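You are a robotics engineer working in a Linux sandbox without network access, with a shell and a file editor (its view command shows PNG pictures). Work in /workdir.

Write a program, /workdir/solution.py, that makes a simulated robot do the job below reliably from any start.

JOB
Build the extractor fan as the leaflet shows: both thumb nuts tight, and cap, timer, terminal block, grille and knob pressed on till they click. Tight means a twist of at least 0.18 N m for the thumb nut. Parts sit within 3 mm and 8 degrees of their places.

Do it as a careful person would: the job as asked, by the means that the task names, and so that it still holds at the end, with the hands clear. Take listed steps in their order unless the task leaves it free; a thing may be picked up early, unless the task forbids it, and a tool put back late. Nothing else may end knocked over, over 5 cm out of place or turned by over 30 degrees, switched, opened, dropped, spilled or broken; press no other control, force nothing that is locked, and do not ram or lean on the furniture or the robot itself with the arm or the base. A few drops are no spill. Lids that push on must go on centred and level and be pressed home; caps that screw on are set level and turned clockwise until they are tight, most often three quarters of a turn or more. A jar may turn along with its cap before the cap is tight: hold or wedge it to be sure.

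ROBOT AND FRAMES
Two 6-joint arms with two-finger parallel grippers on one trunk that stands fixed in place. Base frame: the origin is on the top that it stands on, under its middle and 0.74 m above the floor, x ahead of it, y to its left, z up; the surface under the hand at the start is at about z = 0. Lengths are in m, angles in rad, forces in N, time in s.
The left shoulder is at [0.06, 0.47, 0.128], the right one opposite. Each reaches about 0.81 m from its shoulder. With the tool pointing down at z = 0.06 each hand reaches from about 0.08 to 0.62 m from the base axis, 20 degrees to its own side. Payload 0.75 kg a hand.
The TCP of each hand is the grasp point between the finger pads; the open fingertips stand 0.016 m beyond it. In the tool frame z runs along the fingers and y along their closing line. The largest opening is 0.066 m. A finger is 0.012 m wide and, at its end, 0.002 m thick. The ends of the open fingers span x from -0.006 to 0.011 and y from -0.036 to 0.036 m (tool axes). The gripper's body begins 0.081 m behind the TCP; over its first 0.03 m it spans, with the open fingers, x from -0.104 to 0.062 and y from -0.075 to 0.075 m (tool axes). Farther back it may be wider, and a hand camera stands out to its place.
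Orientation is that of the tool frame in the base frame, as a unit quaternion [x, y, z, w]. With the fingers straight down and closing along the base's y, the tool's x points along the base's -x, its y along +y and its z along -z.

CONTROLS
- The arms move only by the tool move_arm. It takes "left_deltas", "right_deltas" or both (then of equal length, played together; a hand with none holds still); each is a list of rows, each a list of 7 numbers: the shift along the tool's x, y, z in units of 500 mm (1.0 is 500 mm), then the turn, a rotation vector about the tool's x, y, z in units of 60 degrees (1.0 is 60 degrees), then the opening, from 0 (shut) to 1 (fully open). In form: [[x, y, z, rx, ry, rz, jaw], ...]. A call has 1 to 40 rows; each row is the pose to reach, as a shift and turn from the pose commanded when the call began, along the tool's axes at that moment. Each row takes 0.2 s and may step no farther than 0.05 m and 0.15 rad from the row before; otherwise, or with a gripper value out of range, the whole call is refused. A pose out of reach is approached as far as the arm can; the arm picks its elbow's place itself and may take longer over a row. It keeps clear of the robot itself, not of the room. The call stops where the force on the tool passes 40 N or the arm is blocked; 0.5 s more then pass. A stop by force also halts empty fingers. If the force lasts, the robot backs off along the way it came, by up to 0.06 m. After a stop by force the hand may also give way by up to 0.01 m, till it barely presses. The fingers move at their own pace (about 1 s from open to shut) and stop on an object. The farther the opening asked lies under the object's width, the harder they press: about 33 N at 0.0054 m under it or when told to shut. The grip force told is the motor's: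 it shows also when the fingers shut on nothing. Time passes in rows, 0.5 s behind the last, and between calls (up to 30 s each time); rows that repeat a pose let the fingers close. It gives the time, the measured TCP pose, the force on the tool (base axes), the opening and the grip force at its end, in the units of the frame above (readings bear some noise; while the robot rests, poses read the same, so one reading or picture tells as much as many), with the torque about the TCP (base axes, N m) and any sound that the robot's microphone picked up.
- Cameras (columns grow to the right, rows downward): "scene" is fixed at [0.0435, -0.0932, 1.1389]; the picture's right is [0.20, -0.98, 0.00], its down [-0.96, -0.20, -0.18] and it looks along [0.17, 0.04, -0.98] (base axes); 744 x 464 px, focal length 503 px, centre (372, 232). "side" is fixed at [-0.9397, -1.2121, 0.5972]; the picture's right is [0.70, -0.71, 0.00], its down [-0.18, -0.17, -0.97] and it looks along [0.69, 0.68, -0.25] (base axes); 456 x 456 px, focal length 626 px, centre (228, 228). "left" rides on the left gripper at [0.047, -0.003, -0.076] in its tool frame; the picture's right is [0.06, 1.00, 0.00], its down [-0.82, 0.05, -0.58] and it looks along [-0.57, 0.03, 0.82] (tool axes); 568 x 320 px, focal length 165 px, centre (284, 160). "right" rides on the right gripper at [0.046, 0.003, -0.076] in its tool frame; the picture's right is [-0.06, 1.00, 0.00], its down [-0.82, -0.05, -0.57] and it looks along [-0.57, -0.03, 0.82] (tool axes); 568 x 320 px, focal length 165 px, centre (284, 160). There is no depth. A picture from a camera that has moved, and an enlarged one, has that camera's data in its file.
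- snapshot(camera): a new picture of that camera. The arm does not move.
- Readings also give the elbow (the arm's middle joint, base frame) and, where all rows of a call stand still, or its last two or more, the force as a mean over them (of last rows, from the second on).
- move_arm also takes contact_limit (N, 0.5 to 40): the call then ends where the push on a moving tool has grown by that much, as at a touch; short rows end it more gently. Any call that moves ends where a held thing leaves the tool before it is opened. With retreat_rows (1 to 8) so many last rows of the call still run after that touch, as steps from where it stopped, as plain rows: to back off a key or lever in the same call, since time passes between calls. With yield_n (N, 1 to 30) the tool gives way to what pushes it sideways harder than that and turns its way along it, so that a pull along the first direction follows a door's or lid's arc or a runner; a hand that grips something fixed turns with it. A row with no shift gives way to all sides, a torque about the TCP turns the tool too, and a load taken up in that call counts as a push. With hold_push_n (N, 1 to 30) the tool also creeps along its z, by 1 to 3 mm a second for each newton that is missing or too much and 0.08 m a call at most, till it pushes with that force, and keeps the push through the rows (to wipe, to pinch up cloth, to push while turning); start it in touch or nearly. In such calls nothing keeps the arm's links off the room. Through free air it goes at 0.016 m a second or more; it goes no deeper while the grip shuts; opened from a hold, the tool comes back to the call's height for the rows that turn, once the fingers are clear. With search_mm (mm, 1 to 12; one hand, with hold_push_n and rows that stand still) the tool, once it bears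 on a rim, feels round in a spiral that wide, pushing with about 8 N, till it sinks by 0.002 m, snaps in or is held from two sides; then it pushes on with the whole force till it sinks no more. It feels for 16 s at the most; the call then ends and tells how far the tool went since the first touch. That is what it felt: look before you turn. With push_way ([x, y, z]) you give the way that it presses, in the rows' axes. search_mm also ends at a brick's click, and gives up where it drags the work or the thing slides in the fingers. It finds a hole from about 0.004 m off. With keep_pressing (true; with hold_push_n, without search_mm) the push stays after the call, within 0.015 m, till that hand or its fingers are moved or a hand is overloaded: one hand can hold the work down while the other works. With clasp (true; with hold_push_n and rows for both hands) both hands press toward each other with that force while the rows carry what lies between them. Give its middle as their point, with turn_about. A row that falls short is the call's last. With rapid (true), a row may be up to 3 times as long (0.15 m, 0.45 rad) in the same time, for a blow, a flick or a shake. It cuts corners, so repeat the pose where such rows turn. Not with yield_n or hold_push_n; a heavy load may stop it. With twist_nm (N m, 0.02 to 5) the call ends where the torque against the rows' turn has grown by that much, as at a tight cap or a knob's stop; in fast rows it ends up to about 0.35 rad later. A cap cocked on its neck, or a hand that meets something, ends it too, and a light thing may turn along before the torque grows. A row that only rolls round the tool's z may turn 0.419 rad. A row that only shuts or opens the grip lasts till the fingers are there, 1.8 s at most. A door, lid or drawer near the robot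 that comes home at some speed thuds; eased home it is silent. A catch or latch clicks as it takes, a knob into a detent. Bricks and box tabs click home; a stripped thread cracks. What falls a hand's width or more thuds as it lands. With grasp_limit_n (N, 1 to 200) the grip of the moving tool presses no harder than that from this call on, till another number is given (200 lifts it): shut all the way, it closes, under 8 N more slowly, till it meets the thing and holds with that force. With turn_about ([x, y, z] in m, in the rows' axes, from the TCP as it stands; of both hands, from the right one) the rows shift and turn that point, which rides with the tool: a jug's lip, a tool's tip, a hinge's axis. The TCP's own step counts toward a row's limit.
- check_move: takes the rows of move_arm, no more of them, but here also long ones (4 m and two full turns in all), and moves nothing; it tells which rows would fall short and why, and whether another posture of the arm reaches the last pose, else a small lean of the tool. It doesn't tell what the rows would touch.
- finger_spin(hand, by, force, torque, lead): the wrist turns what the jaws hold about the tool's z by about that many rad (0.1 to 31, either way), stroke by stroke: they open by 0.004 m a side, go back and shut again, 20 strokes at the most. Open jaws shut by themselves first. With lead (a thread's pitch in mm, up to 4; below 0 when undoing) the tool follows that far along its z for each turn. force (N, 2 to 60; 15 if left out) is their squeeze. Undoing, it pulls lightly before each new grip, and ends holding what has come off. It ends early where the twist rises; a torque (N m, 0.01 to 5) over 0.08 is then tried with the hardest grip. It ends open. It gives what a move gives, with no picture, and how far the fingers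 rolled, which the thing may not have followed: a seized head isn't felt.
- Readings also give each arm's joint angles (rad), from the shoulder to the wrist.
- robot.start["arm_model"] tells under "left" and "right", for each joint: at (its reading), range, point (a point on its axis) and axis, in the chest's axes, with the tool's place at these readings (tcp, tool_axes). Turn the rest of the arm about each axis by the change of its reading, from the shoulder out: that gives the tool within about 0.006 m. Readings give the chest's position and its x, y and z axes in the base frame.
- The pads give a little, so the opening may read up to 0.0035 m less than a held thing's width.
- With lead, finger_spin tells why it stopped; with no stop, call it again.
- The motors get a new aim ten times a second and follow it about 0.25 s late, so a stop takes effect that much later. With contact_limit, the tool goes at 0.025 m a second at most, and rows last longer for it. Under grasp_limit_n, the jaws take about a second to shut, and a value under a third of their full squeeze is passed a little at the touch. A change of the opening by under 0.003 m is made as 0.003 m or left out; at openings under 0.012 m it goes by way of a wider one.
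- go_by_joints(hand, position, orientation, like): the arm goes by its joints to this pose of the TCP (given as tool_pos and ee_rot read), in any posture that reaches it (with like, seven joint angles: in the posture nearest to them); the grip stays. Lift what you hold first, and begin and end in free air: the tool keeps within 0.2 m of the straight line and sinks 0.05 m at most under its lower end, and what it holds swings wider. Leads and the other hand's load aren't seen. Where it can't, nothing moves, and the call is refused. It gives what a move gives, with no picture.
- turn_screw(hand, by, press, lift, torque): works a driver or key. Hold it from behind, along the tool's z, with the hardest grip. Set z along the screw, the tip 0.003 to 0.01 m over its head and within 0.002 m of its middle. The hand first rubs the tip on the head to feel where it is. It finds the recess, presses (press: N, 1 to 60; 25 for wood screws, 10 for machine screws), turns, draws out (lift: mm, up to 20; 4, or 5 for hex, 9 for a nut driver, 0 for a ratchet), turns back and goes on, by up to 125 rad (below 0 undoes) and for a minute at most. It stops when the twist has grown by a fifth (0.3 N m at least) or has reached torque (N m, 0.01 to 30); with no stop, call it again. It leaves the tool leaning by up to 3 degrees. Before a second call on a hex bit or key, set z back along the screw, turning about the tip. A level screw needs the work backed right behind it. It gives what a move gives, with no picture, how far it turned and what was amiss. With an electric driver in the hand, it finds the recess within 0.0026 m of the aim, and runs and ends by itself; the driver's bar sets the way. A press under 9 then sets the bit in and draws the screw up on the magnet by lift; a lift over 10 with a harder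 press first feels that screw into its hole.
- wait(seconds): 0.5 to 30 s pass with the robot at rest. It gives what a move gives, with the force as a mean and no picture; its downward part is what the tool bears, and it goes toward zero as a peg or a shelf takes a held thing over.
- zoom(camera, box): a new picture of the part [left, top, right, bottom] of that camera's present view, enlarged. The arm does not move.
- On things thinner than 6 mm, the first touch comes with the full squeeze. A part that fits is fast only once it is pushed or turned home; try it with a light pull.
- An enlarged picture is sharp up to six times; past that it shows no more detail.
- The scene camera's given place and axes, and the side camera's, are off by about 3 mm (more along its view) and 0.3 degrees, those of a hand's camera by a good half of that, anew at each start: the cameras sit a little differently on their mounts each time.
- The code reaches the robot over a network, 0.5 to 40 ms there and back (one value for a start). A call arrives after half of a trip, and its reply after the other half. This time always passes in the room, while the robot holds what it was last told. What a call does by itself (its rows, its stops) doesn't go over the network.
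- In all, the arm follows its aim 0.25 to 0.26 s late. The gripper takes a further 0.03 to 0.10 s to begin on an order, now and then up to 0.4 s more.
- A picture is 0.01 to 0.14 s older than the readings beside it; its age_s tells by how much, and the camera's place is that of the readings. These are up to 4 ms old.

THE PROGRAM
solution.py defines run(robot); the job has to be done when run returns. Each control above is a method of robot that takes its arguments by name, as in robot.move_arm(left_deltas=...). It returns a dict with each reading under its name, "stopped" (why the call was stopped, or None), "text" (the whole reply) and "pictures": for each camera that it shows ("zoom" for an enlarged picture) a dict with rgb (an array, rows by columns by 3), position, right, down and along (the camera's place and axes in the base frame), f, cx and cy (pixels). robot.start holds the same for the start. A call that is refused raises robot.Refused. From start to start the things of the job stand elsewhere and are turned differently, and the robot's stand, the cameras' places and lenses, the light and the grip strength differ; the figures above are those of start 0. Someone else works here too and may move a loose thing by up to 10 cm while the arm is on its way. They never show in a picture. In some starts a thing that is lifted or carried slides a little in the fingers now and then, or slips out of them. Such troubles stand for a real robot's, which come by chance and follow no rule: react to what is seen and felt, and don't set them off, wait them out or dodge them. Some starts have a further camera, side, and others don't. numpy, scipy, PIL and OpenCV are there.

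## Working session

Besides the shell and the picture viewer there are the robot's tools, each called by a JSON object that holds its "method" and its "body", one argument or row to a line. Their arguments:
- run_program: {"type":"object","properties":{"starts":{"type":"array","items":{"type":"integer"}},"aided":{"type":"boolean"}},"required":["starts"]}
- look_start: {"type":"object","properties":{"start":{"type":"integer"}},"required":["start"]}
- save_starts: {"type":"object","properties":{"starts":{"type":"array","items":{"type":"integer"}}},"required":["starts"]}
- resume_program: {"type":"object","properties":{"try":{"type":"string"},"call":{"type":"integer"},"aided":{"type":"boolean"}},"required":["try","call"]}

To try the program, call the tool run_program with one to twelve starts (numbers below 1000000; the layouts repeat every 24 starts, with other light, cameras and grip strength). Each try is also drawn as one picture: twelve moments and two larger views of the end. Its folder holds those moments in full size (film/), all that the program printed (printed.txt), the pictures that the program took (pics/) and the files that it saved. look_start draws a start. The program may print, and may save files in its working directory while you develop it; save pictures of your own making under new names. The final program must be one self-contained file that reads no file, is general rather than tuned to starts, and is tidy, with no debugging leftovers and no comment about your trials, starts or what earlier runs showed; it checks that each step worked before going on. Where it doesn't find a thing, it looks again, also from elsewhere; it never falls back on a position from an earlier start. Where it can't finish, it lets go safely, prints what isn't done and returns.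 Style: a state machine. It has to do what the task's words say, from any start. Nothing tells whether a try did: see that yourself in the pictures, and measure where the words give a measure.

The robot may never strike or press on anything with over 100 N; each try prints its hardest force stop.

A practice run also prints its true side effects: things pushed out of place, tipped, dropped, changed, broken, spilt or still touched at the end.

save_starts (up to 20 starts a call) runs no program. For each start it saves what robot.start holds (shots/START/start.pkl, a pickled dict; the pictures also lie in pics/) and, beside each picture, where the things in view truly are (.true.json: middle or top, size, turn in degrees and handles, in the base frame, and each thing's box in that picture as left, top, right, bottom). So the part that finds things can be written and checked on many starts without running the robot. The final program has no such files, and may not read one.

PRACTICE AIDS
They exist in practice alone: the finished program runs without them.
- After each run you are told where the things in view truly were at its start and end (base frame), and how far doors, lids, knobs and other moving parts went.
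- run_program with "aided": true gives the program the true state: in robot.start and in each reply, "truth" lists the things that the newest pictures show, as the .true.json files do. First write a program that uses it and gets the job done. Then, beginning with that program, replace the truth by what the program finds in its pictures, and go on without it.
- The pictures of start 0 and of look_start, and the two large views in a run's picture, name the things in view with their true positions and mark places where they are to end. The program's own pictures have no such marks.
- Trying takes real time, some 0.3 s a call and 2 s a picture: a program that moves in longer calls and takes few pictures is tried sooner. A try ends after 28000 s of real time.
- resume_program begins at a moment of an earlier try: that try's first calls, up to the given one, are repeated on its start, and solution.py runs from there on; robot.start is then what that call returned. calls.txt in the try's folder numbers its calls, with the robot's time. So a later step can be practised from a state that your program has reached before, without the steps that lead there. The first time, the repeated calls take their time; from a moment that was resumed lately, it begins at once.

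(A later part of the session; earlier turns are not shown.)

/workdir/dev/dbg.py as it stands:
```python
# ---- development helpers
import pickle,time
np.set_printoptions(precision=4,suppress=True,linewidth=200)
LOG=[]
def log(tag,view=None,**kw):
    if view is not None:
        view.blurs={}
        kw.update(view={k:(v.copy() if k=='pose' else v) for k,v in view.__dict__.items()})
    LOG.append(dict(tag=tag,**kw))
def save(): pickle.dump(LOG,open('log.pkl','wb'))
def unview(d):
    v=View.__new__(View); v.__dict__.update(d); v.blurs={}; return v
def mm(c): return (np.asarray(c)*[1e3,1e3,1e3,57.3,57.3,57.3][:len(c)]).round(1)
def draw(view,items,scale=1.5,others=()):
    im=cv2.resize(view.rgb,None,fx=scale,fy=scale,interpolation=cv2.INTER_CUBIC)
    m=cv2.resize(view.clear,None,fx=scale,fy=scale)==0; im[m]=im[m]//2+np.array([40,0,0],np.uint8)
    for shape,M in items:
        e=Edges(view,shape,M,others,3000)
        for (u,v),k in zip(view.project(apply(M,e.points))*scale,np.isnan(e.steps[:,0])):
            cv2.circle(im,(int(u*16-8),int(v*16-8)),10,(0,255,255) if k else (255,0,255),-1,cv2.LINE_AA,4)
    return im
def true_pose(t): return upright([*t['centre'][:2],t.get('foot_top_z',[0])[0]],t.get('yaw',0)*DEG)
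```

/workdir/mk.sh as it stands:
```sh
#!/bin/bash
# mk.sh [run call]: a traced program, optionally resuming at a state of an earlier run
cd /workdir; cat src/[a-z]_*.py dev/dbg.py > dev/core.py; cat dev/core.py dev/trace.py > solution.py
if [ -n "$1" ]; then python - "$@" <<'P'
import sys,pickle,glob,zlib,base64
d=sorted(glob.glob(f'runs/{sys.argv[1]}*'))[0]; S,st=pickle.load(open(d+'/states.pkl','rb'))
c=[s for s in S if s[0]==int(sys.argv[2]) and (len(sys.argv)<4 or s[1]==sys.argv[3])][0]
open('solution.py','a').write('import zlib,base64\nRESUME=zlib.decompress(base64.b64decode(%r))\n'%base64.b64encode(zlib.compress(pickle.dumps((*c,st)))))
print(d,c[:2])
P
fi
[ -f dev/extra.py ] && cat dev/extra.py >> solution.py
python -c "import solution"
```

```bash
cd /workdir; ./mk.sh 037_start61 183 survey; grep -n -B42 -A14 "thumb nut: it does not go in" runs/037_start59/trace.txt | cut -c1-170; for s in 49 50; do grep -B5 -A7 "is not where it was" runs/037_start$s/trace.txt | cut -c1-170; done
```

```text
runs/037_start61 (183, 'survey')
255-    rec 120 thumb nut 1 [('0.81', 'c0.97', [0.0, 0.0, 1.0])] [1.3 0.3 1.1]
256-[388] plan thumb nut t=624
257-[388] pick thumb nut t=624
258-    see 121 thumb nut 0.78 [-0.1 -0.2 -0.7  0.  -0.  -0. ]
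259-    settle 1.3 0.5 [ 0.3 -0.3 -1.7 -0.1 -0.1 -0. ]
260-    grip 0.0251 32.7
261-    load 122 thumb nut 0.79 (0.80) [-0.1  0.4  0.   0.  -0.1 -0. ]
262-[396] mount thumb nut t=634
263-    load 123 thumb nut 0.65 (0.65) [ 0.   0.1  0.1  0.  -0.   0. ]
264-    see 124 hood 0.75 [-0.7  0.5 -0.3  0.  -0.   0.2]
265-    see 125 hood 0.70 [-0.7  1.   0.9  0.1 -0.1  0.6]
266-    load 126 thumb nut 0.65 (0.65) [ 0.   0.  -0.1  0.  -0.  -0. ]
267-    settle 0.5 1.2 1.9 1.4 0.4 [ 0.1 -0.3  0.1 -0.1 -0.1  0.7]
268-    push 6.1 2 [ 0.1 -0.9 -3.8 -0.4 -0.2  0. ] [ 0.3 -1.4 10.8] [1.0, -3.5, 12.0]
269-    see 127 hood 0.71 [-0.8  0.4  0.4  0.  -0.1  0.3]
270-    load 128 thumb nut 0.61 (0.64) [ 0.  -0.  -0.2  0.  -0.  -0. ]
271-    settle 1.4 1.4 1.3 1.8 0.6 [ 0.3  0.6 -0.3  0.3  0.1 -0.1]
272-    push 5.7 2 [ 0.3 -1.5 -3.4 -0.4 -0.2 -0.1] [ 0.6 -0.9 10.8] [0.2, -0.9, 13.1]
273-    see 129 hood 0.69 [-0.4  0.4  0.2  0.  -0.1  0.2]
274-    load 130 thumb nut 0.61 (0.63) [-0.3 -0.3  0.3  0.  -0.  -0. ]
275-    settle 1.4 1.8 0.8 1.8 0.9 [-0.5  0.7 -0.4  0.1 -0.1  0.2]
276-    push 5.6 2 [ 0.3 -1.9 -3.8 -0.6  0.2  0. ] [-0.3 -0.6 10.2] [1.5, -1.3, 11.6]
277-    see 131 hood 0.65 [ 0.2  0.1  0.2  0.  -0.1  0.1]
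278-    load 132 thumb nut 0.63 (0.65) [ 0.   0.4  0.   0.   0.  -0. ]
279-    settle 0.8 0.8 0.9 0.4 [ 0.1 -0.4 -0.2  0.   0.  -0.1]
280-    push 5.8 2 [ 0.3 -0.2 -4.  -0.4 -0.3 -0.2] [ 0.5 -0.8 10.3] [0.3, -3.2, 13.7]
281-    see 133 hood 0.67 [-0.4 -0.1  0.   0.  -0.1  0.1]
282-    load 134 thumb nut 0.61 (0.62) [ 0.3 -0.4 -0.1  0.  -0.   0. ]
283-    settle 0.4 1.1 1.1 1.6 1.0 [-0.9  0.4 -0.6  0.4  0.2 -0.1]
284-    push 5.4 2 [ 0.4 -1.4 -3.5 -0.5 -0.2 -0.2] [ 0.3 -1.1 10.3] [-0.9, -1.3, 16.0]
285-    see 135 hood 0.68 [ 0.3  0.3  0.3  0.  -0.1  0.2]
286-    load 136 thumb nut 0.61 (0.62) [-0.3  0.2 -0.1  0.  -0.   0. ]
287-    settle 0.2 0.4 [-0.2 -0.4 -0.3 -0.  -0.1 -0. ]
288-    push 5.7 2 [ 0.4 -0.6 -4.1 -0.3  0.   0. ] [-0.5 -1.  10.1] [1.3, -3.4, 14.4]
289-    see 137 hood 0.67 [ 0.1  0.3  0.2  0.1 -0.1  0.1]
290-    load 138 thumb nut 0.63 (0.64) [ 0.2 -0.1  0.1 -0.   0.  -0. ]
291-    settle 1.2 0.7 0.8 1.1 0.4 [ 0.2 -0.4 -0.4  0.2  0.   0. ]
292-    push 5.6 2 [ 1.3 -0.9 -3.9 -0.6 -0.2  0.2] [ 1.6 -2.2 10.2] [-0.3, -2.7, 9.8]
293-    see 139 hood 0.68 [ 0.1 -0.4 -0.3  0.  -0.1 -0. ]
294-    load 140 thumb nut 0.64 (0.64) [-0.   0.1  0.3  0.   0.  -0. ]
295-    settle 0.5 1.2 1.0 1.1 1.5 1.4 1.1 2.1 1.3 1.7 [ 1.2 -1.1  0.5 -0.4 -0.4  0.2]
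296-    push 6.5 2 [-0.2 -0.6 -4.9 -0.1  0.1  0. ] [ 1.1 -1.9 10. ] [0.8, -4.2, 13.8]
297:thumb nut: it does not go in
298-[480] recover thumb nut t=719
299-    load 141 thumb nut 0.79 (0.79) [ 0.2 -0.3 -0.5 -0.  -0.   0. ]
300-    settle 0.4 0.2 [-0.1 -0.1  0.2 -0.1 -0.1 -0.2]
301-    push 2.2 1.5 [-0.2  0.1 -1.9  0.  -0.   0. ] [ -27.2 -196.2  -68.8] [1.9, -6.9, 10.4]
302-[491] survey thumb nut t=735
303-    stock 142 []
304-[494] inspect thumb nut t=742
305-    rec 143 thumb nut 1 [('0.82', 'c0.96', [0.0, 0.0, 1.0]), ('0.38', 'c0.96', [-0.0, 1.0, -0.0])] [-0.2 -0.7  0.6]
306-[497] plan thumb nut t=749
307-[497] pick thumb nut t=749
308-    see 144 thumb nut 0.79 [ 0.1  0.3 -0.6 -0.  -0.   0. ]
309-    settle 0.0 0.4 [-0.3  0.1 -0.3  0.  -0.1 -0. ]
310-    grip 0.0251 32.9
311-    load 145 thumb nut 0.78 (0.79) [ 0.1 -0.7 -0.6 -0.  -0.1  0. ]
[571] inspect thumb nut t=974
    rec 146 thumb nut 1 [('0.79', 'c0.98', [-0.0, -0.0, 1.0])] [-0.1 -0.5  0.9]
[573] plan thumb nut t=977
[573] pick thumb nut t=977
    see 147 thumb nut 0.00 0.00 [0. 0. 0. 0. 0. 0.]
thumb nut: the thumb nut is not where it was
[578] recover thumb nut t=990
[578] survey thumb nut t=990
    stock 148 [('thumb nut', None), ('thumb nut', [106.0, 26.0])]
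[581] inspect thumb nut t=998
    rec 149 thumb nut 1 [('0.83', 'c0.86', [-0.0, -0.0, 1.0]), ('0.45', 'c0.81', [0.0, 1.0, -0.0])] [-0.6  0.2  0.5]
[584] plan thumb nut t=1006
[584] pick thumb nut t=1006
[355] inspect thumb nut t=556
    rec 113 thumb nut 1 [('0.83', 'c0.97', [-0.0, -0.0, 1.0])] [ 1.5 -0.9  1.8]
[357] plan thumb nut t=561
[357] pick thumb nut t=561
    see 114 thumb nut 0.02 0.02 [0. 0. 0. 0. 0. 0.]
thumb nut: the thumb nut is not where it was
[359] recover thumb nut t=569
[359] survey thumb nut t=569
    stock 115 [('thumb nut', [176.0, -44.0])]
[361] inspect thumb nut t=574
    rec 116 thumb nut 1 [('0.83', 'c0.95', [0.0, 0.0, 1.0]), ('0.40', 'c0.96', [-0.0, 1.0, -0.0])] [ 1.7 -1.2  1.5]
[364] plan thumb nut t=582
[364] pick thumb nut t=582
```

{"method": "resume_program", "body": {
  "try": "037_start61",
  "call": 183,
  "aided": true
}}

```text
start 61: the program ran to its end; ended at 1690 s after 820 calls; force stops 0; side effects: none; picture: runs/038_start61/film.png
truly, at the start (base frame, m): fan back plate middle [0.376, 0.084, 0.04], turned 23.0 degrees; fan motor middle [0.42, 0.28, 0.03], turned -90.0 degrees; impeller middle [0.403, 0.413, 0.014], turned -90.0 degrees; capacitor middle [0.271, 0.321, 0.023], turned -178.0 degrees; fan hood middle [0.4, -0.175, 0.047], turned -90.0 degrees; filter pad middle [0.258, -0.24, 0.013], turned -90.0 degrees; spinner cap middle [0.351, 0.244, 0.011], turned -81.0 degrees; timer module middle [0.43, 0.332, 0.017], turned -10.0 degrees; terminal block middle [0.203, 0.331, 0.008], turned -111.0 degrees; thumb nut middle [0.165, -0.214, 0.008], turned 54.0 degrees; thumb nut middle [0.272, -0.106, 0.012], turned 14.0 degrees; round grille middle [0.279, 0.421, 0.022], turned -90.0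 degrees; timer knob middle [0.315, 0.335, 0.011], turned -90.0 degrees; purple face cloth middle [0.347, -0.433, 0.018], its own corners [[0.353, -0.424, 0.003], [0.462, -0.379, 0.003], [0.301, -0.505, 0.003], [0.203, -0.389, 0.004]], 34% lying open; bathroom cleaner spray middle [0.437, -0.722, 0.25], turned -8.0 degrees; glass cleaner spray middle [0.178, -0.74, 0.25], turned -6.0 degrees
truly, at the end (base frame, m): fan back plate middle [0.277, 0.103, 0.04], turned 180.0 degrees; fan motor middle [0.3, 0.103, 0.031], turned -84.0 degrees; impeller middle [0.3, 0.103, 0.039], turned -137.0 degrees; capacitor middle [0.211, 0.106, 0.024], turned 151.0 degrees; fan hood middle [0.276, 0.102, 0.047], turned 180.0 degrees; filter pad middle [0.3, 0.102, 0.075], turned -32.0 degrees; spinner cap middle [0.3, 0.103, 0.055], turned -58.0 degrees; timer module middle [0.21, 0.06, 0.021], turned 0.0 degrees; terminal block middle [0.211, 0.136, 0.019], turned 0.0 degrees; thumb nut middle [0.195, 0.165, 0.074], turned -113.0 degrees; thumb nut middle [0.358, 0.041, 0.074], turned -95.0 degrees; round grille middle [0.3, 0.102, 0.085], turned -138.0 degrees; timer knob middle [0.224, 0.067, 0.089], turned -136.0 degrees; purple face cloth middle [0.347, -0.433, 0.018], its own corners [[0.353, -0.424, 0.003], [0.462, -0.379, 0.003], [0.301, -0.505, 0.003], [0.203, -0.389, 0.004]], 34% lying open; green parts tray middle [0.346, 0.355, 0.006], turned -90.0 degrees; bathroom cleaner spray middle [0.437, -0.722, 0.25], turned -8.0 degrees
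 left: []
```

```bash
cd /workdir; ./mk.sh
```

```text
(no output)
```

{"method": "run_program", "body": {
  "starts": [85,62,63,64,65,66,67,72,73,74,75,76],
  "aided": true
}}

```text
start 85: the program ran to its end; ended at 1726 s after 1084 calls; force stops 0; side effects: none; picture: runs/039_start85/film.png
truly, at the start (base frame, m): fan back plate middle [0.376, 0.084, 0.04], turned 23.0 degrees; fan motor middle [0.42, 0.28, 0.03], turned -90.0 degrees; impeller middle [0.403, 0.413, 0.014], turned -90.0 degrees; capacitor middle [0.271, 0.321, 0.023], turned -178.0 degrees; fan hood middle [0.4, -0.175, 0.047], turned -90.0 degrees; filter pad middle [0.258, -0.24, 0.013], turned -90.0 degrees; spinner cap middle [0.351, 0.244, 0.011], turned -81.0 degrees; timer module middle [0.43, 0.332, 0.017], turned -10.0 degrees; terminal block middle [0.203, 0.331, 0.008], turned -111.0 degrees; thumb nut middle [0.165, -0.214, 0.008], turned 54.0 degrees; thumb nut middle [0.272, -0.106, 0.012], turned 14.0 degrees; round grille middle [0.279, 0.421, 0.022], turned -90.0 degrees; timer knob middle [0.315, 0.335, 0.011], turned -90.0 degrees; green parts tray middle [0.345, 0.355, 0.006], turned -90.0 degrees; blue parts tray middle [0.35, -0.175, 0.006], turned -90.0 degrees; leaflet middle [0.625, 0.09, 0.133], turned -90.0 degrees
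truly, at the end (base frame, m): fan back plate middle [0.277, 0.103, 0.04], turned -180.0 degrees; fan motor middle [0.301, 0.103, 0.031], turned -125.0 degrees; impeller middle [0.301, 0.103, 0.039], turned -135.0 degrees; capacitor middle [0.211, 0.105, 0.024], turned 164.0 degrees; fan hood middle [0.277, 0.102, 0.047], turned -180.0 degrees; filter pad middle [0.301, 0.102, 0.075], turned -33.0 degrees; spinner cap middle [0.301, 0.103, 0.055], turned -57.0 degrees; timer module middle [0.212, 0.059, 0.021], turned 0.0 degrees; terminal block middle [0.211, 0.135, 0.019], turned 180.0 degrees; thumb nut middle [0.36, 0.041, 0.074], turned 3.0 degrees; thumb nut middle [0.195, 0.164, 0.074], turned -105.0 degrees; round grille middle [0.301, 0.102, 0.085], turned -138.0 degrees; timer knob middle [0.225, 0.066, 0.089], turned -124.0 degrees; purple face cloth middle [0.347, -0.433, 0.018], its own corners [[0.353, -0.424, 0.003], [0.462, -0.379, 0.003], [0.301, -0.505, 0.003], [0.203, -0.389, 0.004]], 34% lying open; green parts tray middle [0.345, 0.355, 0.006], turned -90.0 degrees; bathroom cleaner spray middle [0.437, -0.722, 0.25], turned -8.0 degrees
motor: it does not go in
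 left: []

start 62: the program ran to its end; ended at 1481 s after 875 calls; force stops 0; side effects: none; picture: runs/039_start62/film.png
truly, at the start (base frame, m): fan back plate middle [0.299, 0.087, 0.04], turned 94.0 degrees; fan motor middle [0.431, 0.288, 0.03], turned -89.0 degrees; impeller middle [0.412, 0.421, 0.014], turned -89.0 degrees; capacitor middle [0.276, 0.277, 0.023], turned -89.0 degrees; fan hood middle [0.408, -0.173, 0.047], turned -89.0 degrees; filter pad middle [0.268, -0.241, 0.013], turned -89.0 degrees; spinner cap middle [0.426, 0.348, 0.011], turned 171.0 degrees; timer module middle [0.351, 0.278, 0.02], turned -89.0 degrees; terminal block middle [0.26, 0.316, 0.012], turned 42.0 degrees; thumb nut middle [0.296, -0.082, 0.012], turned -84.0 degrees; thumb nut middle [0.187, -0.067, 0.008], turned 102.0 degrees; round grille middle [0.288, 0.428, 0.022], turned -89.0 degrees; timer knob middle [0.32, 0.355, 0.011], turned 90.0 degrees; purple face cloth middle [0.347, -0.433, 0.018], its own corners [[0.353, -0.424, 0.003], [0.462, -0.379, 0.003], [0.301, -0.505, 0.003], [0.203, -0.389, 0.004]], 34% lying open; bathroom cleaner spray middle [0.437, -0.722, 0.25], turned -8.0 degrees; sanitiser spray middle [0.308, -0.731, 0.25], turned -5.0 degrees
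truly, at the end (base frame, m): fan back plate middle [0.277, 0.108, 0.04], turned -178.0 degrees; fan motor middle [0.301, 0.108, 0.031], turned -114.0 degrees; impeller middle [0.3, 0.108, 0.039], turned -131.0 degrees; capacitor middle [0.211, 0.108, 0.024], turned -110.0 degrees; fan hood middle [0.277, 0.107, 0.047], turned -178.0 degrees; filter pad middle [0.302, 0.108, 0.075], turned -48.0 degrees; spinner cap middle [0.301, 0.108, 0.055], turned 124.0 degrees; timer module middle [0.213, 0.063, 0.022], turned -179.0 degrees; terminal block middle [0.21, 0.139, 0.019], turned -178.0 degrees; thumb nut middle [0.361, 0.048, 0.074], turned -130.0 degrees; thumb nut middle [0.193, 0.167, 0.074], turned 86.0 degrees; round grille middle [0.301, 0.108, 0.085], turned -133.0 degrees; timer knob middle [0.226, 0.07, 0.089], turned 44.0 degrees; purple face cloth middle [0.347, -0.433, 0.018], its own corners [[0.353, -0.424, 0.003], [0.462, -0.379, 0.003], [0.301, -0.505, 0.003], [0.203, -0.389, 0.004]], 34% lying open; green parts tray middle [0.355, 0.363, 0.006], turned -89.0 degrees; bathroom cleaner spray middle [0.437, -0.722, 0.25], turned -8.0 degrees
 left: []

start 63: the program ran to its end; ended at 1461 s after 904 calls; force stops 0; side effects: none; picture: runs/039_start63/film.png
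truly, at the start (base frame, m): fan back plate middle [0.412, 0.098, 0.04], turned -86.0 degrees; fan motor middle [0.42, 0.28, 0.03], turned -90.0 degrees; impeller middle [0.403, 0.413, 0.014], turned -90.0 degrees; capacitor middle [0.265, 0.27, 0.023], turned -90.0 degrees; fan hood middle [0.4, -0.175, 0.047], turned -90.0 degrees; filter pad middle [0.258, -0.24, 0.013], turned -90.0 degrees; spinner cap middle [0.365, 0.33, 0.011], turned -90.0 degrees; timer module middle [0.34, 0.27, 0.02], turned -90.0 degrees; terminal block middle [0.179, 0.278, 0.008], turned 136.0 degrees; thumb nut middle [0.166, -0.21, 0.008], turned 49.0 degrees; thumb nut middle [0.165, -0.076, 0.008], turned -7.0 degrees; round grille middle [0.287, 0.387, 0.022], turned -45.0 degrees; timer knob middle [0.307, 0.491, 0.007], turned 58.0 degrees; purple face cloth middle [0.347, -0.433, 0.018], its own corners [[0.353, -0.424, 0.003], [0.462, -0.379, 0.003], [0.301, -0.505, 0.003], [0.203, -0.389, 0.004]], 34% lying open; bathroom cleaner spray middle [0.437, -0.722, 0.25], turned -8.0 degrees; sanitiser spray middle [0.308, -0.731, 0.25], turned -5.0 degrees
truly, at the end (base frame, m): fan back plate middle [0.274, 0.112, 0.04], turned -180.0 degrees; fan motor middle [0.298, 0.113, 0.031], turned -119.0 degrees; impeller middle [0.297, 0.113, 0.039], turned -139.0 degrees; capacitor middle [0.208, 0.114, 0.024], turned -115.0 degrees; fan hood middle [0.273, 0.112, 0.047], turned -180.0 degrees; filter pad middle [0.297, 0.111, 0.075], turned -25.0 degrees; spinner cap middle [0.298, 0.113, 0.055], turned -126.0 degrees; timer module middle [0.208, 0.069, 0.021], turned -179.0 degrees; terminal block middle [0.208, 0.145, 0.019], turned -179.0 degrees; thumb nut middle [0.192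, 0.174, 0.074], turned -66.0 degrees; thumb nut middle [0.356, 0.051, 0.074], turned -144.0 degrees; round grille middle [0.297, 0.112, 0.085], turned -94.0 degrees; timer knob middle [0.222, 0.075, 0.089], turned 77.0 degrees; purple face cloth middle [0.347, -0.433, 0.018], its own corners [[0.353, -0.424, 0.003], [0.462, -0.379, 0.003], [0.301, -0.505, 0.003], [0.203, -0.389, 0.004]], 34% lying open; green parts tray middle [0.345, 0.354, 0.006], turned -90.0 degrees; bathroom cleaner spray middle [0.437, -0.722, 0.25], turned -8.0 degrees
 left: []

start 64: the program ran to its end; ended at 3031 s after 1700 calls; force stops 0; side effects: fan hood is still touched; picture: runs/039_start64/film.png
truly, at the start (base frame, m): fan back plate middle [0.383, 0.075, 0.04], turned 170.0 degrees; fan motor middle [0.42, 0.28, 0.03], turned -90.0 degrees; impeller middle [0.403, 0.413, 0.014], turned -90.0 degrees; capacitor middle [0.181, 0.283, 0.019], turned 151.0 degrees; fan hood middle [0.4, -0.175, 0.047], turned -90.0 degrees; filter pad middle [0.258, -0.24, 0.013], turned -90.0 degrees; spinner cap middle [0.375, 0.337, 0.011], turned 167.0 degrees; timer module middle [0.331, 0.259, 0.017], turned -60.0 degrees; terminal block middle [0.243, 0.329, 0.012], turned -86.0 degrees; thumb nut middle [0.165, -0.148, 0.008], turned 122.0 degrees; thumb nut middle [0.156, -0.209, 0.008], turned -17.0 degrees; round grille middle [0.279, 0.421, 0.022], turned -90.0 degrees; timer knob middle [0.199, 0.382, 0.007], turned 129.0 degrees; purple face cloth middle [0.347, -0.433, 0.018], its own corners [[0.353, -0.424, 0.003], [0.462, -0.379, 0.003], [0.301, -0.505, 0.003], [0.203, -0.389, 0.004]], 34% lying open; bathroom cleaner spray middle [0.437, -0.722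, 0.25], turned -8.0 degrees; sanitiser spray middle [0.308, -0.731, 0.25], turned -5.0 degrees
truly, at the end (base frame, m): fan back plate middle [0.273, 0.096, 0.04], turned 180.0 degrees; fan motor middle [0.297, 0.096, 0.031], turned -109.0 degrees; impeller middle [0.296, 0.096, 0.039], turned -140.0 degrees; capacitor middle [0.207, 0.099, 0.024], turned 136.0 degrees; fan hood middle [0.273, 0.096, 0.048], turned 179.0 degrees; filter pad middle [0.258, -0.24, 0.013], turned -90.0 degrees; spinner cap middle [0.297, 0.096, 0.055], turned 125.0 degrees; timer module middle [0.207, 0.053, 0.021], turned -1.0 degrees; terminal block middle [0.207, 0.129, 0.019], turned 179.0 degrees; thumb nut middle [0.165, -0.148, 0.008], turned 122.0 degrees; thumb nut middle [0.191, 0.159, 0.075], turned -71.0 degrees; round grille middle [0.279, 0.421, 0.022], turned -90.0 degrees; timer knob middle [0.199, 0.382, 0.007], turned 129.0 degrees; blue parts tray middle [0.35, -0.175, 0.006], turned -90.0 degrees; green parts tray middle [0.345, 0.355, 0.006], turned -90.0 degrees; leaflet middle [0.627, 0.104, 0.133], turned -91.0 degrees
timer: it does not go in
thumb nut: the thumb nut is not where it was
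thumb nut: the thumb nut is not where it was
thumb nut: it is not where it was seen
thumb nut: there is no way to take it
thumb nut: there is no way to take it
thumb nut: there is no way to take it
CAPPED
 left: ['thumb nut', 'thumb nut', 'filter pad', 'knob', 'grille']

start 65: the program ran to its end; ended at 1559 s after 912 calls; force stops 0; side effects: none; picture: runs/039_start65/film.png
truly, at the start (base frame, m): fan back plate middle [0.34, 0.087, 0.04], turned -95.0 degrees; fan motor middle [0.42, 0.28, 0.03], turned -90.0 degrees; impeller middle [0.403, 0.413, 0.014], turned -90.0 degrees; capacitor middle [0.259, 0.258, 0.023], turned -60.0 degrees; fan hood middle [0.41, -0.166, 0.047], turned -86.0 degrees; filter pad middle [0.273, -0.241, 0.013], turned -86.0 degrees; spinner cap middle [0.394, 0.336, 0.011], turned 175.0 degrees; timer module middle [0.324, 0.263, 0.017], turned -79.0 degrees; terminal block middle [0.195, 0.336, 0.008], turned -97.0 degrees; thumb nut middle [0.277, -0.124, 0.012], turned -163.0 degrees; thumb nut middle [0.176, -0.126, 0.008], turned -84.0 degrees; round grille middle [0.286, 0.412, 0.022], turned 88.0 degrees; timer knob middle [0.315, 0.335, 0.011], turned -90.0 degrees; purple face cloth middle [0.347, -0.433, 0.018], its own corners [[0.353, -0.424, 0.003], [0.462, -0.379, 0.003], [0.301, -0.505, 0.003], [0.203, -0.389, 0.004]], 34% lying open; bathroom cleaner spray middle [0.437, -0.722, 0.25], turned -8.0 degrees; sanitiser spray middle [0.308, -0.731, 0.25], turned -5.0 degrees
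truly, at the end (base frame, m): fan back plate middle [0.277, 0.098, 0.04], turned -179.0 degrees; fan motor middle [0.301, 0.099, 0.031], turned -122.0 degrees; impeller middle [0.301, 0.099, 0.039], turned -134.0 degrees; capacitor middle [0.21, 0.098, 0.024], turned -84.0 degrees; fan hood middle [0.276, 0.097, 0.047], turned -179.0 degrees; filter pad middle [0.3, 0.097, 0.075], turned -34.0 degrees; spinner cap middle [0.301, 0.099, 0.055], turned 152.0 degrees; timer module middle [0.212, 0.053, 0.021], turned -179.0 degrees; terminal block middle [0.21, 0.129, 0.019], turned -179.0 degrees; thumb nut middle [0.36, 0.038, 0.074], turned 130.0 degrees; thumb nut middle [0.193, 0.158, 0.074], turned -172.0 degrees; round grille middle [0.3, 0.098, 0.085], turned 39.0 degrees; timer knob middle [0.225, 0.06, 0.089], turned -137.0 degrees; purple face cloth middle [0.347, -0.433, 0.018], its own corners [[0.353, -0.424, 0.003], [0.462, -0.379, 0.003], [0.301, -0.505, 0.003], [0.203, -0.389, 0.004]], 34% lying open; green parts tray middle [0.345, 0.355, 0.006], turned -90.0 degrees; bathroom cleaner spray middle [0.437, -0.722, 0.25], turned -8.0 degrees
back plate: stopped in row 5 (left hand): the held thing left the tool; the commanded pose is now the measured one
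 left: []

start 66: the program ran to its end; ended at 1487 s after 876 calls; force stops 0; side effects: none; picture: runs/039_start66/film.png
truly, at the start (base frame, m): fan back plate middle [0.288, 0.105, 0.04], turned -90.0 degrees; fan motor middle [0.42, 0.28, 0.03], turned -90.0 degrees; impeller middle [0.388, 0.417, 0.014], turned -84.0 degrees; capacitor middle [0.249, 0.325, 0.023], turned 75.0 degrees; fan hood middle [0.392, -0.178, 0.047], turned -89.0 degrees; filter pad middle [0.251, -0.245, 0.013], turned -89.0 degrees; spinner cap middle [0.365, 0.33, 0.011], turned -90.0 degrees; timer module middle [0.329, 0.279, 0.017], turned -62.0 degrees; terminal block middle [0.198, 0.291, 0.008], turned -82.0 degrees; thumb nut middle [0.275, -0.094, 0.012], turned 125.0 degrees; thumb nut middle [0.154, -0.174, 0.008], turned -4.0 degrees; round grille middle [0.279, 0.421, 0.022], turned -90.0 degrees; timer knob middle [0.329, 0.335, 0.011], turned -170.0 degrees; purple face cloth middle [0.347, -0.433, 0.018], its own corners [[0.353, -0.424, 0.003], [0.462, -0.379, 0.003], [0.301, -0.505, 0.003], [0.203, -0.389, 0.004]], 34% lying open; bathroom cleaner spray middle [0.437, -0.722, 0.25], turned -8.0 degrees; sanitiser spray middle [0.308, -0.731, 0.25], turned -5.0 degrees
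truly, at the end (base frame, m): fan back plate middle [0.277, 0.104, 0.04], turned 179.0 degrees; fan motor middle [0.301, 0.105, 0.031], turned -118.0 degrees; impeller middle [0.301, 0.105, 0.039], turned -134.0 degrees; capacitor middle [0.211, 0.108, 0.024], turned 52.0 degrees; fan hood middle [0.277, 0.104, 0.047], turned 179.0 degrees; filter pad middle [0.301, 0.103, 0.075], turned -31.0 degrees; spinner cap middle [0.301, 0.105, 0.055], turned -126.0 degrees; timer module middle [0.21, 0.063, 0.021], turned -1.0 degrees; terminal block middle [0.212, 0.139, 0.019], turned 179.0 degrees; thumb nut middle [0.358, 0.041, 0.074], turned 62.0 degrees; thumb nut middle [0.196, 0.168, 0.074], turned -147.0 degrees; round grille middle [0.301, 0.103, 0.085], turned -141.0 degrees; timer knob middle [0.225, 0.069, 0.089], turned 148.0 degrees; purple face cloth middle [0.347, -0.433, 0.018], its own corners [[0.353, -0.424, 0.003], [0.462, -0.379, 0.003], [0.301, -0.505, 0.003], [0.203, -0.389, 0.004]], 34% lying open; green parts tray middle [0.345, 0.355, 0.006], turned -90.0 degrees; bathroom cleaner spray middle [0.437, -0.722, 0.25], turned -8.0 degrees
 left: []

start 67: the program ran to its end; ended at 1579 s after 932 calls; force stops 0; side effects: none; picture: runs/039_start67/film.png
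truly, at the start (base frame, m): fan back plate middle [0.359, 0.073, 0.04], turned -9.0 degrees; fan motor middle [0.42, 0.28, 0.03], turned -90.0 degrees; impeller middle [0.403, 0.413, 0.014], turned -90.0 degrees; capacitor middle [0.258, 0.325, 0.023], turned 132.0 degrees; fan hood middle [0.4, -0.175, 0.047], turned -90.0 degrees; filter pad middle [0.258, -0.24, 0.013], turned -90.0 degrees; spinner cap middle [0.454, 0.329, 0.011], turned -133.0 degrees; timer module middle [0.354, 0.262, 0.017], turned -47.0 degrees; terminal block middle [0.179, 0.32, 0.008], turned 3.0 degrees; thumb nut middle [0.171, -0.071, 0.008], turned -25.0 degrees; thumb nut middle [0.186, -0.147, 0.008], turned 126.0 degrees; round grille middle [0.279, 0.421, 0.022], turned -90.0 degrees; timer knob middle [0.326, 0.345, 0.011], turned 13.0 degrees; purple face cloth middle [0.347, -0.433, 0.018], its own corners [[0.353, -0.424, 0.003], [0.462, -0.379, 0.003], [0.301, -0.505, 0.003], [0.203, -0.389, 0.004]], 34% lying open; bathroom cleaner spray middle [0.437, -0.722, 0.25], turned -8.0 degrees; sanitiser spray middle [0.308, -0.731, 0.25], turned -5.0 degrees
truly, at the end (base frame, m): fan back plate middle [0.284, 0.096, 0.04], turned 180.0 degrees; fan motor middle [0.308, 0.096, 0.031], turned -124.0 degrees; impeller middle [0.308, 0.096, 0.039], turned -135.0 degrees; capacitor middle [0.218, 0.098, 0.024], turned 95.0 degrees; fan hood middle [0.284, 0.095, 0.047], turned 180.0 degrees; filter pad middle [0.309, 0.094, 0.075], turned -42.0 degrees; spinner cap middle [0.308, 0.096, 0.055], turned 162.0 degrees; timer module middle [0.218, 0.053, 0.021], turned 180.0 degrees; terminal block middle [0.218, 0.129, 0.019], turned 179.0 degrees; thumb nut middle [0.203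, 0.158, 0.074], turned -139.0 degrees; thumb nut middle [0.366, 0.033, 0.074], turned 45.0 degrees; round grille middle [0.308, 0.095, 0.085], turned -135.0 degrees; timer knob middle [0.232, 0.059, 0.089], turned -28.0 degrees; purple face cloth middle [0.347, -0.433, 0.018], its own corners [[0.353, -0.424, 0.003], [0.462, -0.379, 0.003], [0.301, -0.505, 0.003], [0.203, -0.389, 0.004]], 34% lying open; green parts tray middle [0.345, 0.355, 0.006], turned -90.0 degrees; bathroom cleaner spray middle [0.437, -0.722, 0.25], turned -8.0 degrees
 left: []

start 72: the program ran to its end; ended at 1544 s after 913 calls; force stops 0; side effects: none; picture: runs/039_start72/film.png
truly, at the start (base frame, m): fan back plate middle [0.322, 0.075, 0.04], turned 5.0 degrees; fan motor middle [0.426, 0.293, 0.03], turned 31.0 degrees; impeller middle [0.403, 0.413, 0.014], turned -90.0 degrees; capacitor middle [0.168, 0.257, 0.019], turned 132.0 degrees; fan hood middle [0.396, -0.184, 0.047], turned -95.0 degrees; filter pad middle [0.249, -0.237, 0.013], turned -95.0 degrees; spinner cap middle [0.33, 0.251, 0.011], turned 60.0 degrees; timer module middle [0.315, 0.317, 0.017], turned -70.0 degrees; terminal block middle [0.258, 0.25, 0.012], turned -20.0 degrees; thumb nut middle [0.15, -0.171, 0.008], turned 99.0 degrees; thumb nut middle [0.224, -0.176, 0.012], turned -31.0 degrees; round grille middle [0.279, 0.421, 0.022], turned -90.0 degrees; timer knob middle [0.196, 0.423, 0.007], turned 125.0 degrees; purple face cloth middle [0.347, -0.433, 0.018], its own corners [[0.353, -0.424, 0.003], [0.462, -0.379, 0.003], [0.301, -0.505, 0.003], [0.203, -0.389, 0.004]], 34% lying open; bathroom cleaner spray middle [0.437, -0.722, 0.25], turned -8.0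 degrees; sanitiser spray middle [0.308, -0.731, 0.25], turned -5.0 degrees
truly, at the end (base frame, m): fan back plate middle [0.271, 0.104, 0.04], turned -178.0 degrees; fan motor middle [0.294, 0.105, 0.031], turned 14.0 degrees; impeller middle [0.294, 0.105, 0.039], turned -149.0 degrees; capacitor middle [0.205, 0.104, 0.024], turned 120.0 degrees; fan hood middle [0.27, 0.103, 0.047], turned -178.0 degrees; filter pad middle [0.295, 0.104, 0.075], turned -48.0 degrees; spinner cap middle [0.294, 0.105, 0.055], turned 87.0 degrees; timer module middle [0.206, 0.058, 0.021], turned -178.0 degrees; terminal block middle [0.204, 0.134, 0.019], turned -178.0 degrees; thumb nut middle [0.187, 0.163, 0.074], turned 1.0 degrees; thumb nut middle [0.355, 0.044, 0.074], turned -95.0 degrees; round grille middle [0.294, 0.104, 0.085], turned -133.0 degrees; timer knob middle [0.219, 0.066, 0.089], turned 54.0 degrees; purple face cloth middle [0.347, -0.433, 0.018], its own corners [[0.353, -0.424, 0.003], [0.462, -0.379, 0.003], [0.301, -0.505, 0.003], [0.203, -0.389, 0.004]], 34% lying open; green parts tray middle [0.345, 0.355, 0.006], turned -90.0 degrees; bathroom cleaner spray middle [0.437, -0.722, 0.25], turned -8.0 degrees
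 left: []

start 73: the program ran to its end; ended at 1517 s after 913 calls; force stops 0; side effects: none; picture: runs/039_start73/film.png
truly, at the start (base frame, m): fan back plate middle [0.397, 0.138, 0.04], turned -167.0 degrees; fan motor middle [0.437, 0.349, 0.03], turned -90.0 degrees; impeller middle [0.419, 0.482, 0.014], turned -90.0 degrees; capacitor middle [0.186, 0.36, 0.019], turned -42.0 degrees; fan hood middle [0.407, -0.124, 0.047], turned -90.0 degrees; filter pad middle [0.264, -0.189, 0.013], turned -90.0 degrees; spinner cap middle [0.44, 0.4, 0.011], turned -9.0 degrees; timer module middle [0.357, 0.338, 0.02], turned -90.0 degrees; terminal block middle [0.202, 0.306, 0.008], turned -116.0 degrees; thumb nut middle [0.173, -0.148, 0.008], turned 17.0 degrees; thumb nut middle [0.232, -0.126, 0.012], turned 148.0 degrees; round grille middle [0.279, 0.498, 0.022], turned -42.0 degrees; timer knob middle [0.33, 0.416, 0.011], turned -14.0 degrees; bathroom cleaner spray middle [0.437, -0.672, 0.25], turned -8.0 degrees; purple face cloth middle [0.347, -0.383, 0.018], its own corners [[0.353, -0.374, 0.003], [0.462, -0.329, 0.003], [0.301, -0.455, 0.003], [0.203, -0.339, 0.004]], 34% lying open; sanitiser spray middle [0.308, -0.681, 0.25], turned -5.0 degrees
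truly, at the end (base frame, m): fan back plate middle [0.282, 0.116, 0.04], turned -177.0 degrees; fan motor middle [0.305, 0.118, 0.031], turned -121.0 degrees; impeller middle [0.305, 0.118, 0.039], turned -137.0 degrees; capacitor middle [0.215, 0.116, 0.024], turned -68.0 degrees; fan hood middle [0.281, 0.115, 0.047], turned -177.0 degrees; filter pad middle [0.305, 0.117, 0.075], turned -49.0 degrees; spinner cap middle [0.305, 0.118, 0.055], turned -47.0 degrees; timer module middle [0.218, 0.07, 0.021], turned -177.0 degrees; terminal block middle [0.214, 0.146, 0.019], turned 2.0 degrees; thumb nut middle [0.197, 0.175, 0.074], turned -96.0 degrees; thumb nut middle [0.366, 0.058, 0.074], turned 136.0 degrees; round grille middle [0.305, 0.117, 0.085], turned -119.0 degrees; timer knob middle [0.231, 0.077, 0.089], turned -66.0 degrees; purple face cloth middle [0.347, -0.383, 0.018], its own corners [[0.353, -0.374, 0.003], [0.462, -0.329, 0.003], [0.301, -0.455, 0.003], [0.203, -0.339, 0.004]], 34% lying open; bathroom cleaner spray middle [0.437, -0.672, 0.25], turned -8.0 degrees; green parts tray middle [0.362, 0.423, 0.006], turned -90.0 degrees
 left: []

start 74: the program ran to its end; ended at 1553 s after 937 calls; force stops 0; side effects: none; picture: runs/039_start74/film.png
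truly, at the start (base frame, m): fan back plate middle [0.325, 0.096, 0.04], turned -74.0 degrees; fan motor middle [0.42, 0.28, 0.03], turned -90.0 degrees; impeller middle [0.403, 0.413, 0.014], turned -90.0 degrees; capacitor middle [0.166, 0.307, 0.019], turned -161.0 degrees; fan hood middle [0.4, -0.175, 0.047], turned -90.0 degrees; filter pad middle [0.083, -0.176, 0.009], turned 136.0 degrees; spinner cap middle [0.29, 0.291, 0.011], turned -83.0 degrees; timer module middle [0.34, 0.27, 0.02], turned -90.0 degrees; terminal block middle [0.237, 0.332, 0.012], turned 170.0 degrees; thumb nut middle [0.157, -0.136, 0.008], turned -90.0 degrees; thumb nut middle [0.24, -0.167, 0.012], turned 8.0 degrees; round grille middle [0.28, 0.434, 0.022], turned -52.0 degrees; timer knob middle [0.198, 0.407, 0.007], turned 34.0 degrees; purple face cloth middle [0.347, -0.433, 0.018], its own corners [[0.353, -0.424, 0.003], [0.462, -0.379, 0.003], [0.301, -0.505, 0.003], [0.203, -0.389, 0.004]], 34% lying open; bathroom cleaner spray middle [0.437, -0.722, 0.25], turned -8.0 degrees; sanitiser spray middle [0.308, -0.731, 0.25], turned -5.0 degrees
truly, at the end (base frame, m): fan back plate middle [0.268, 0.101, 0.04], turned -177.0 degrees; fan motor middle [0.292, 0.102, 0.031], turned -121.0 degrees; impeller middle [0.291, 0.102, 0.039], turned -137.0 degrees; capacitor middle [0.202, 0.1, 0.024], turned 128.0 degrees; fan hood middle [0.267, 0.1, 0.047], turned -177.0 degrees; filter pad middle [0.291, 0.101, 0.075], turned 158.0 degrees; spinner cap middle [0.292, 0.102, 0.055], turned -110.0 degrees; timer module middle [0.204, 0.054, 0.021], turned -177.0 degrees; terminal block middle [0.2, 0.13, 0.019], turned -178.0 degrees; thumb nut middle [0.183,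 0.159, 0.074], turned 141.0 degrees; thumb nut middle [0.353, 0.043, 0.074], turned -100.0 degrees; round grille middle [0.291, 0.102, 0.085], turned -94.0 degrees; timer knob middle [0.217, 0.062, 0.089], turned -27.0 degrees; purple face cloth middle [0.347, -0.433, 0.018], its own corners [[0.353, -0.424, 0.003], [0.462, -0.379, 0.003], [0.301, -0.505, 0.003], [0.203, -0.389, 0.004]], 34% lying open; green parts tray middle [0.345, 0.355, 0.006], turned -90.0 degrees; bathroom cleaner spray middle [0.437, -0.722, 0.25], turned -8.0 degrees
capacitor: it is not where it was seen
 left: []

start 75: the program ran to its end; ended at 1445 s after 865 calls; force stops 0; side effects: none; picture: runs/039_start75/film.png
truly, at the start (base frame, m): fan back plate middle [0.264, 0.093, 0.04], turned -156.0 degrees; fan motor middle [0.414, 0.3, 0.03], turned -94.0 degrees; impeller middle [0.406, 0.434, 0.014], turned -94.0 degrees; capacitor middle [0.168, 0.351, 0.019], turned 52.0 degrees; fan hood middle [0.409, -0.171, 0.047], turned -90.0 degrees; filter pad middle [0.267, -0.236, 0.013], turned -90.0 degrees; spinner cap middle [0.363, 0.354, 0.011], turned -94.0 degrees; timer module middle [0.305, 0.303, 0.017], turned -68.0 degrees; terminal block middle [0.169, 0.284, 0.008], turned -37.0 degrees; thumb nut middle [0.179, -0.072, 0.008], turned -89.0 degrees; thumb nut middle [0.189, -0.149, 0.008], turned -49.0 degrees; round grille middle [0.283, 0.45, 0.022], turned -94.0 degrees; timer knob middle [0.313, 0.362, 0.011], turned -94.0 degrees; purple face cloth middle [0.347, -0.433, 0.018], its own corners [[0.353, -0.424, 0.003], [0.462, -0.379, 0.003], [0.301, -0.505, 0.003], [0.203, -0.389, 0.004]], 34% lying open; bathroom cleaner spray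 middle [0.437, -0.722, 0.25], turned -8.0 degrees; sanitiser spray middle [0.308, -0.731, 0.25], turned -5.0 degrees
truly, at the end (base frame, m): fan back plate middle [0.275, 0.096, 0.04], turned 180.0 degrees; fan motor middle [0.299, 0.097, 0.031], turned -127.0 degrees; impeller middle [0.298, 0.097, 0.039], turned -151.0 degrees; capacitor middle [0.209, 0.099, 0.024], turned 9.0 degrees; fan hood middle [0.274, 0.096, 0.047], turned 180.0 degrees; filter pad middle [0.299, 0.096, 0.075], turned -30.0 degrees; spinner cap middle [0.299, 0.097, 0.055], turned -135.0 degrees; timer module middle [0.209, 0.054, 0.021], turned 180.0 degrees; thumb nut middle [0.193, 0.159, 0.074], turned 169.0 degrees; thumb nut middle [0.357, 0.034, 0.074], turned -119.0 degrees; round grille middle [0.298, 0.096, 0.085], turned -157.0 degrees; timer knob middle [0.222, 0.061, 0.089], turned -137.0 degrees; purple face cloth middle [0.347, -0.433, 0.018], its own corners [[0.353, -0.424, 0.003], [0.462, -0.379, 0.003], [0.301, -0.505, 0.003], [0.203, -0.389, 0.004]], 34% lying open; green parts tray middle [0.345, 0.38, 0.006], turned -94.0 degrees; bathroom cleaner spray middle [0.437, -0.722, 0.25], turned -8.0 degrees; sanitiser spray middle [0.308, -0.731, 0.25], turned -5.0 degrees
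truly, parts that move: brown carton back bottom flap turns from 90 (shut) to 0 (open) degrees: 0 at the start, 0 to 0 on the way, 0 at the end
 left: []

start 76: the program ran to its end; ended at 1616 s after 947 calls; force stops 0; side effects: none; picture: runs/039_start76/film.png
truly, at the start (base frame, m): fan back plate middle [0.396, 0.079, 0.04], turned 171.0 degrees; fan motor middle [0.421, 0.3, 0.03], turned -89.0 degrees; impeller middle [0.401, 0.433, 0.014], turned -89.0 degrees; capacitor middle [0.176, 0.289, 0.019], turned 118.0 degrees; fan hood middle [0.4, -0.175, 0.047], turned -90.0 degrees; filter pad middle [0.258, -0.24, 0.013], turned -90.0 degrees; spinner cap middle [0.415, 0.359, 0.011], turned -12.0 degrees; timer module middle [0.355, 0.293, 0.017], turned -70.0 degrees; terminal block middle [0.276, 0.278, 0.012], turned -166.0 degrees; thumb nut middle [0.166, -0.197, 0.008], turned -135.0 degrees; thumb nut middle [0.152, -0.09, 0.008], turned 147.0 degrees; round grille middle [0.292, 0.426, 0.022], turned 12.0 degrees; timer knob middle [0.315, 0.353, 0.011], turned -89.0 degrees; purple face cloth middle [0.347, -0.433, 0.018], its own corners [[0.353, -0.424, 0.003], [0.462, -0.379, 0.003], [0.301, -0.505, 0.003], [0.203, -0.389, 0.004]], 34% lying open; bathroom cleaner spray middle [0.437, -0.722, 0.25], turned -8.0 degrees; sanitiser spray middle [0.308, -0.731, 0.25], turned -5.0 degrees
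truly, at the end (base frame, m): fan back plate middle [0.278, 0.107, 0.04], turned -179.0 degrees; fan motor middle [0.302, 0.108, 0.031], turned -110.0 degrees; impeller middle [0.302, 0.108, 0.039], turned -144.0 degrees; capacitor middle [0.212, 0.108, 0.024], turned 107.0 degrees; fan hood middle [0.278, 0.107, 0.047], turned -179.0 degrees; filter pad middle [0.303, 0.108, 0.075], turned -50.0 degrees; spinner cap middle [0.302, 0.108, 0.055], turned -51.0 degrees; timer module middle [0.214, 0.063, 0.021], turned -179.0 degrees; terminal block middle [0.212, 0.139, 0.019], turned -179.0 degrees; thumb nut middle [0.362, 0.047, 0.074], turned 127.0 degrees; thumb nut middle [0.195, 0.167, 0.074], turned 48.0 degrees; round grille middle [0.302, 0.107, 0.085], turned -33.0 degrees; timer knob middle [0.227, 0.069, 0.089], turned -125.0 degrees; purple face cloth middle [0.347, -0.433, 0.018], its own corners [[0.353, -0.424, 0.003], [0.462, -0.379, 0.003], [0.301, -0.505, 0.003], [0.203, -0.389, 0.004]], 34% lying open; green parts tray middle [0.344, 0.374, 0.006], turned -89.0 degrees; bathroom cleaner spray middle [0.437, -0.722, 0.25], turned -8.0 degrees
motor: the right hand could not calibrate itself on the back plate
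motor: the right hand could not calibrate itself on the back plate
 left: []
```

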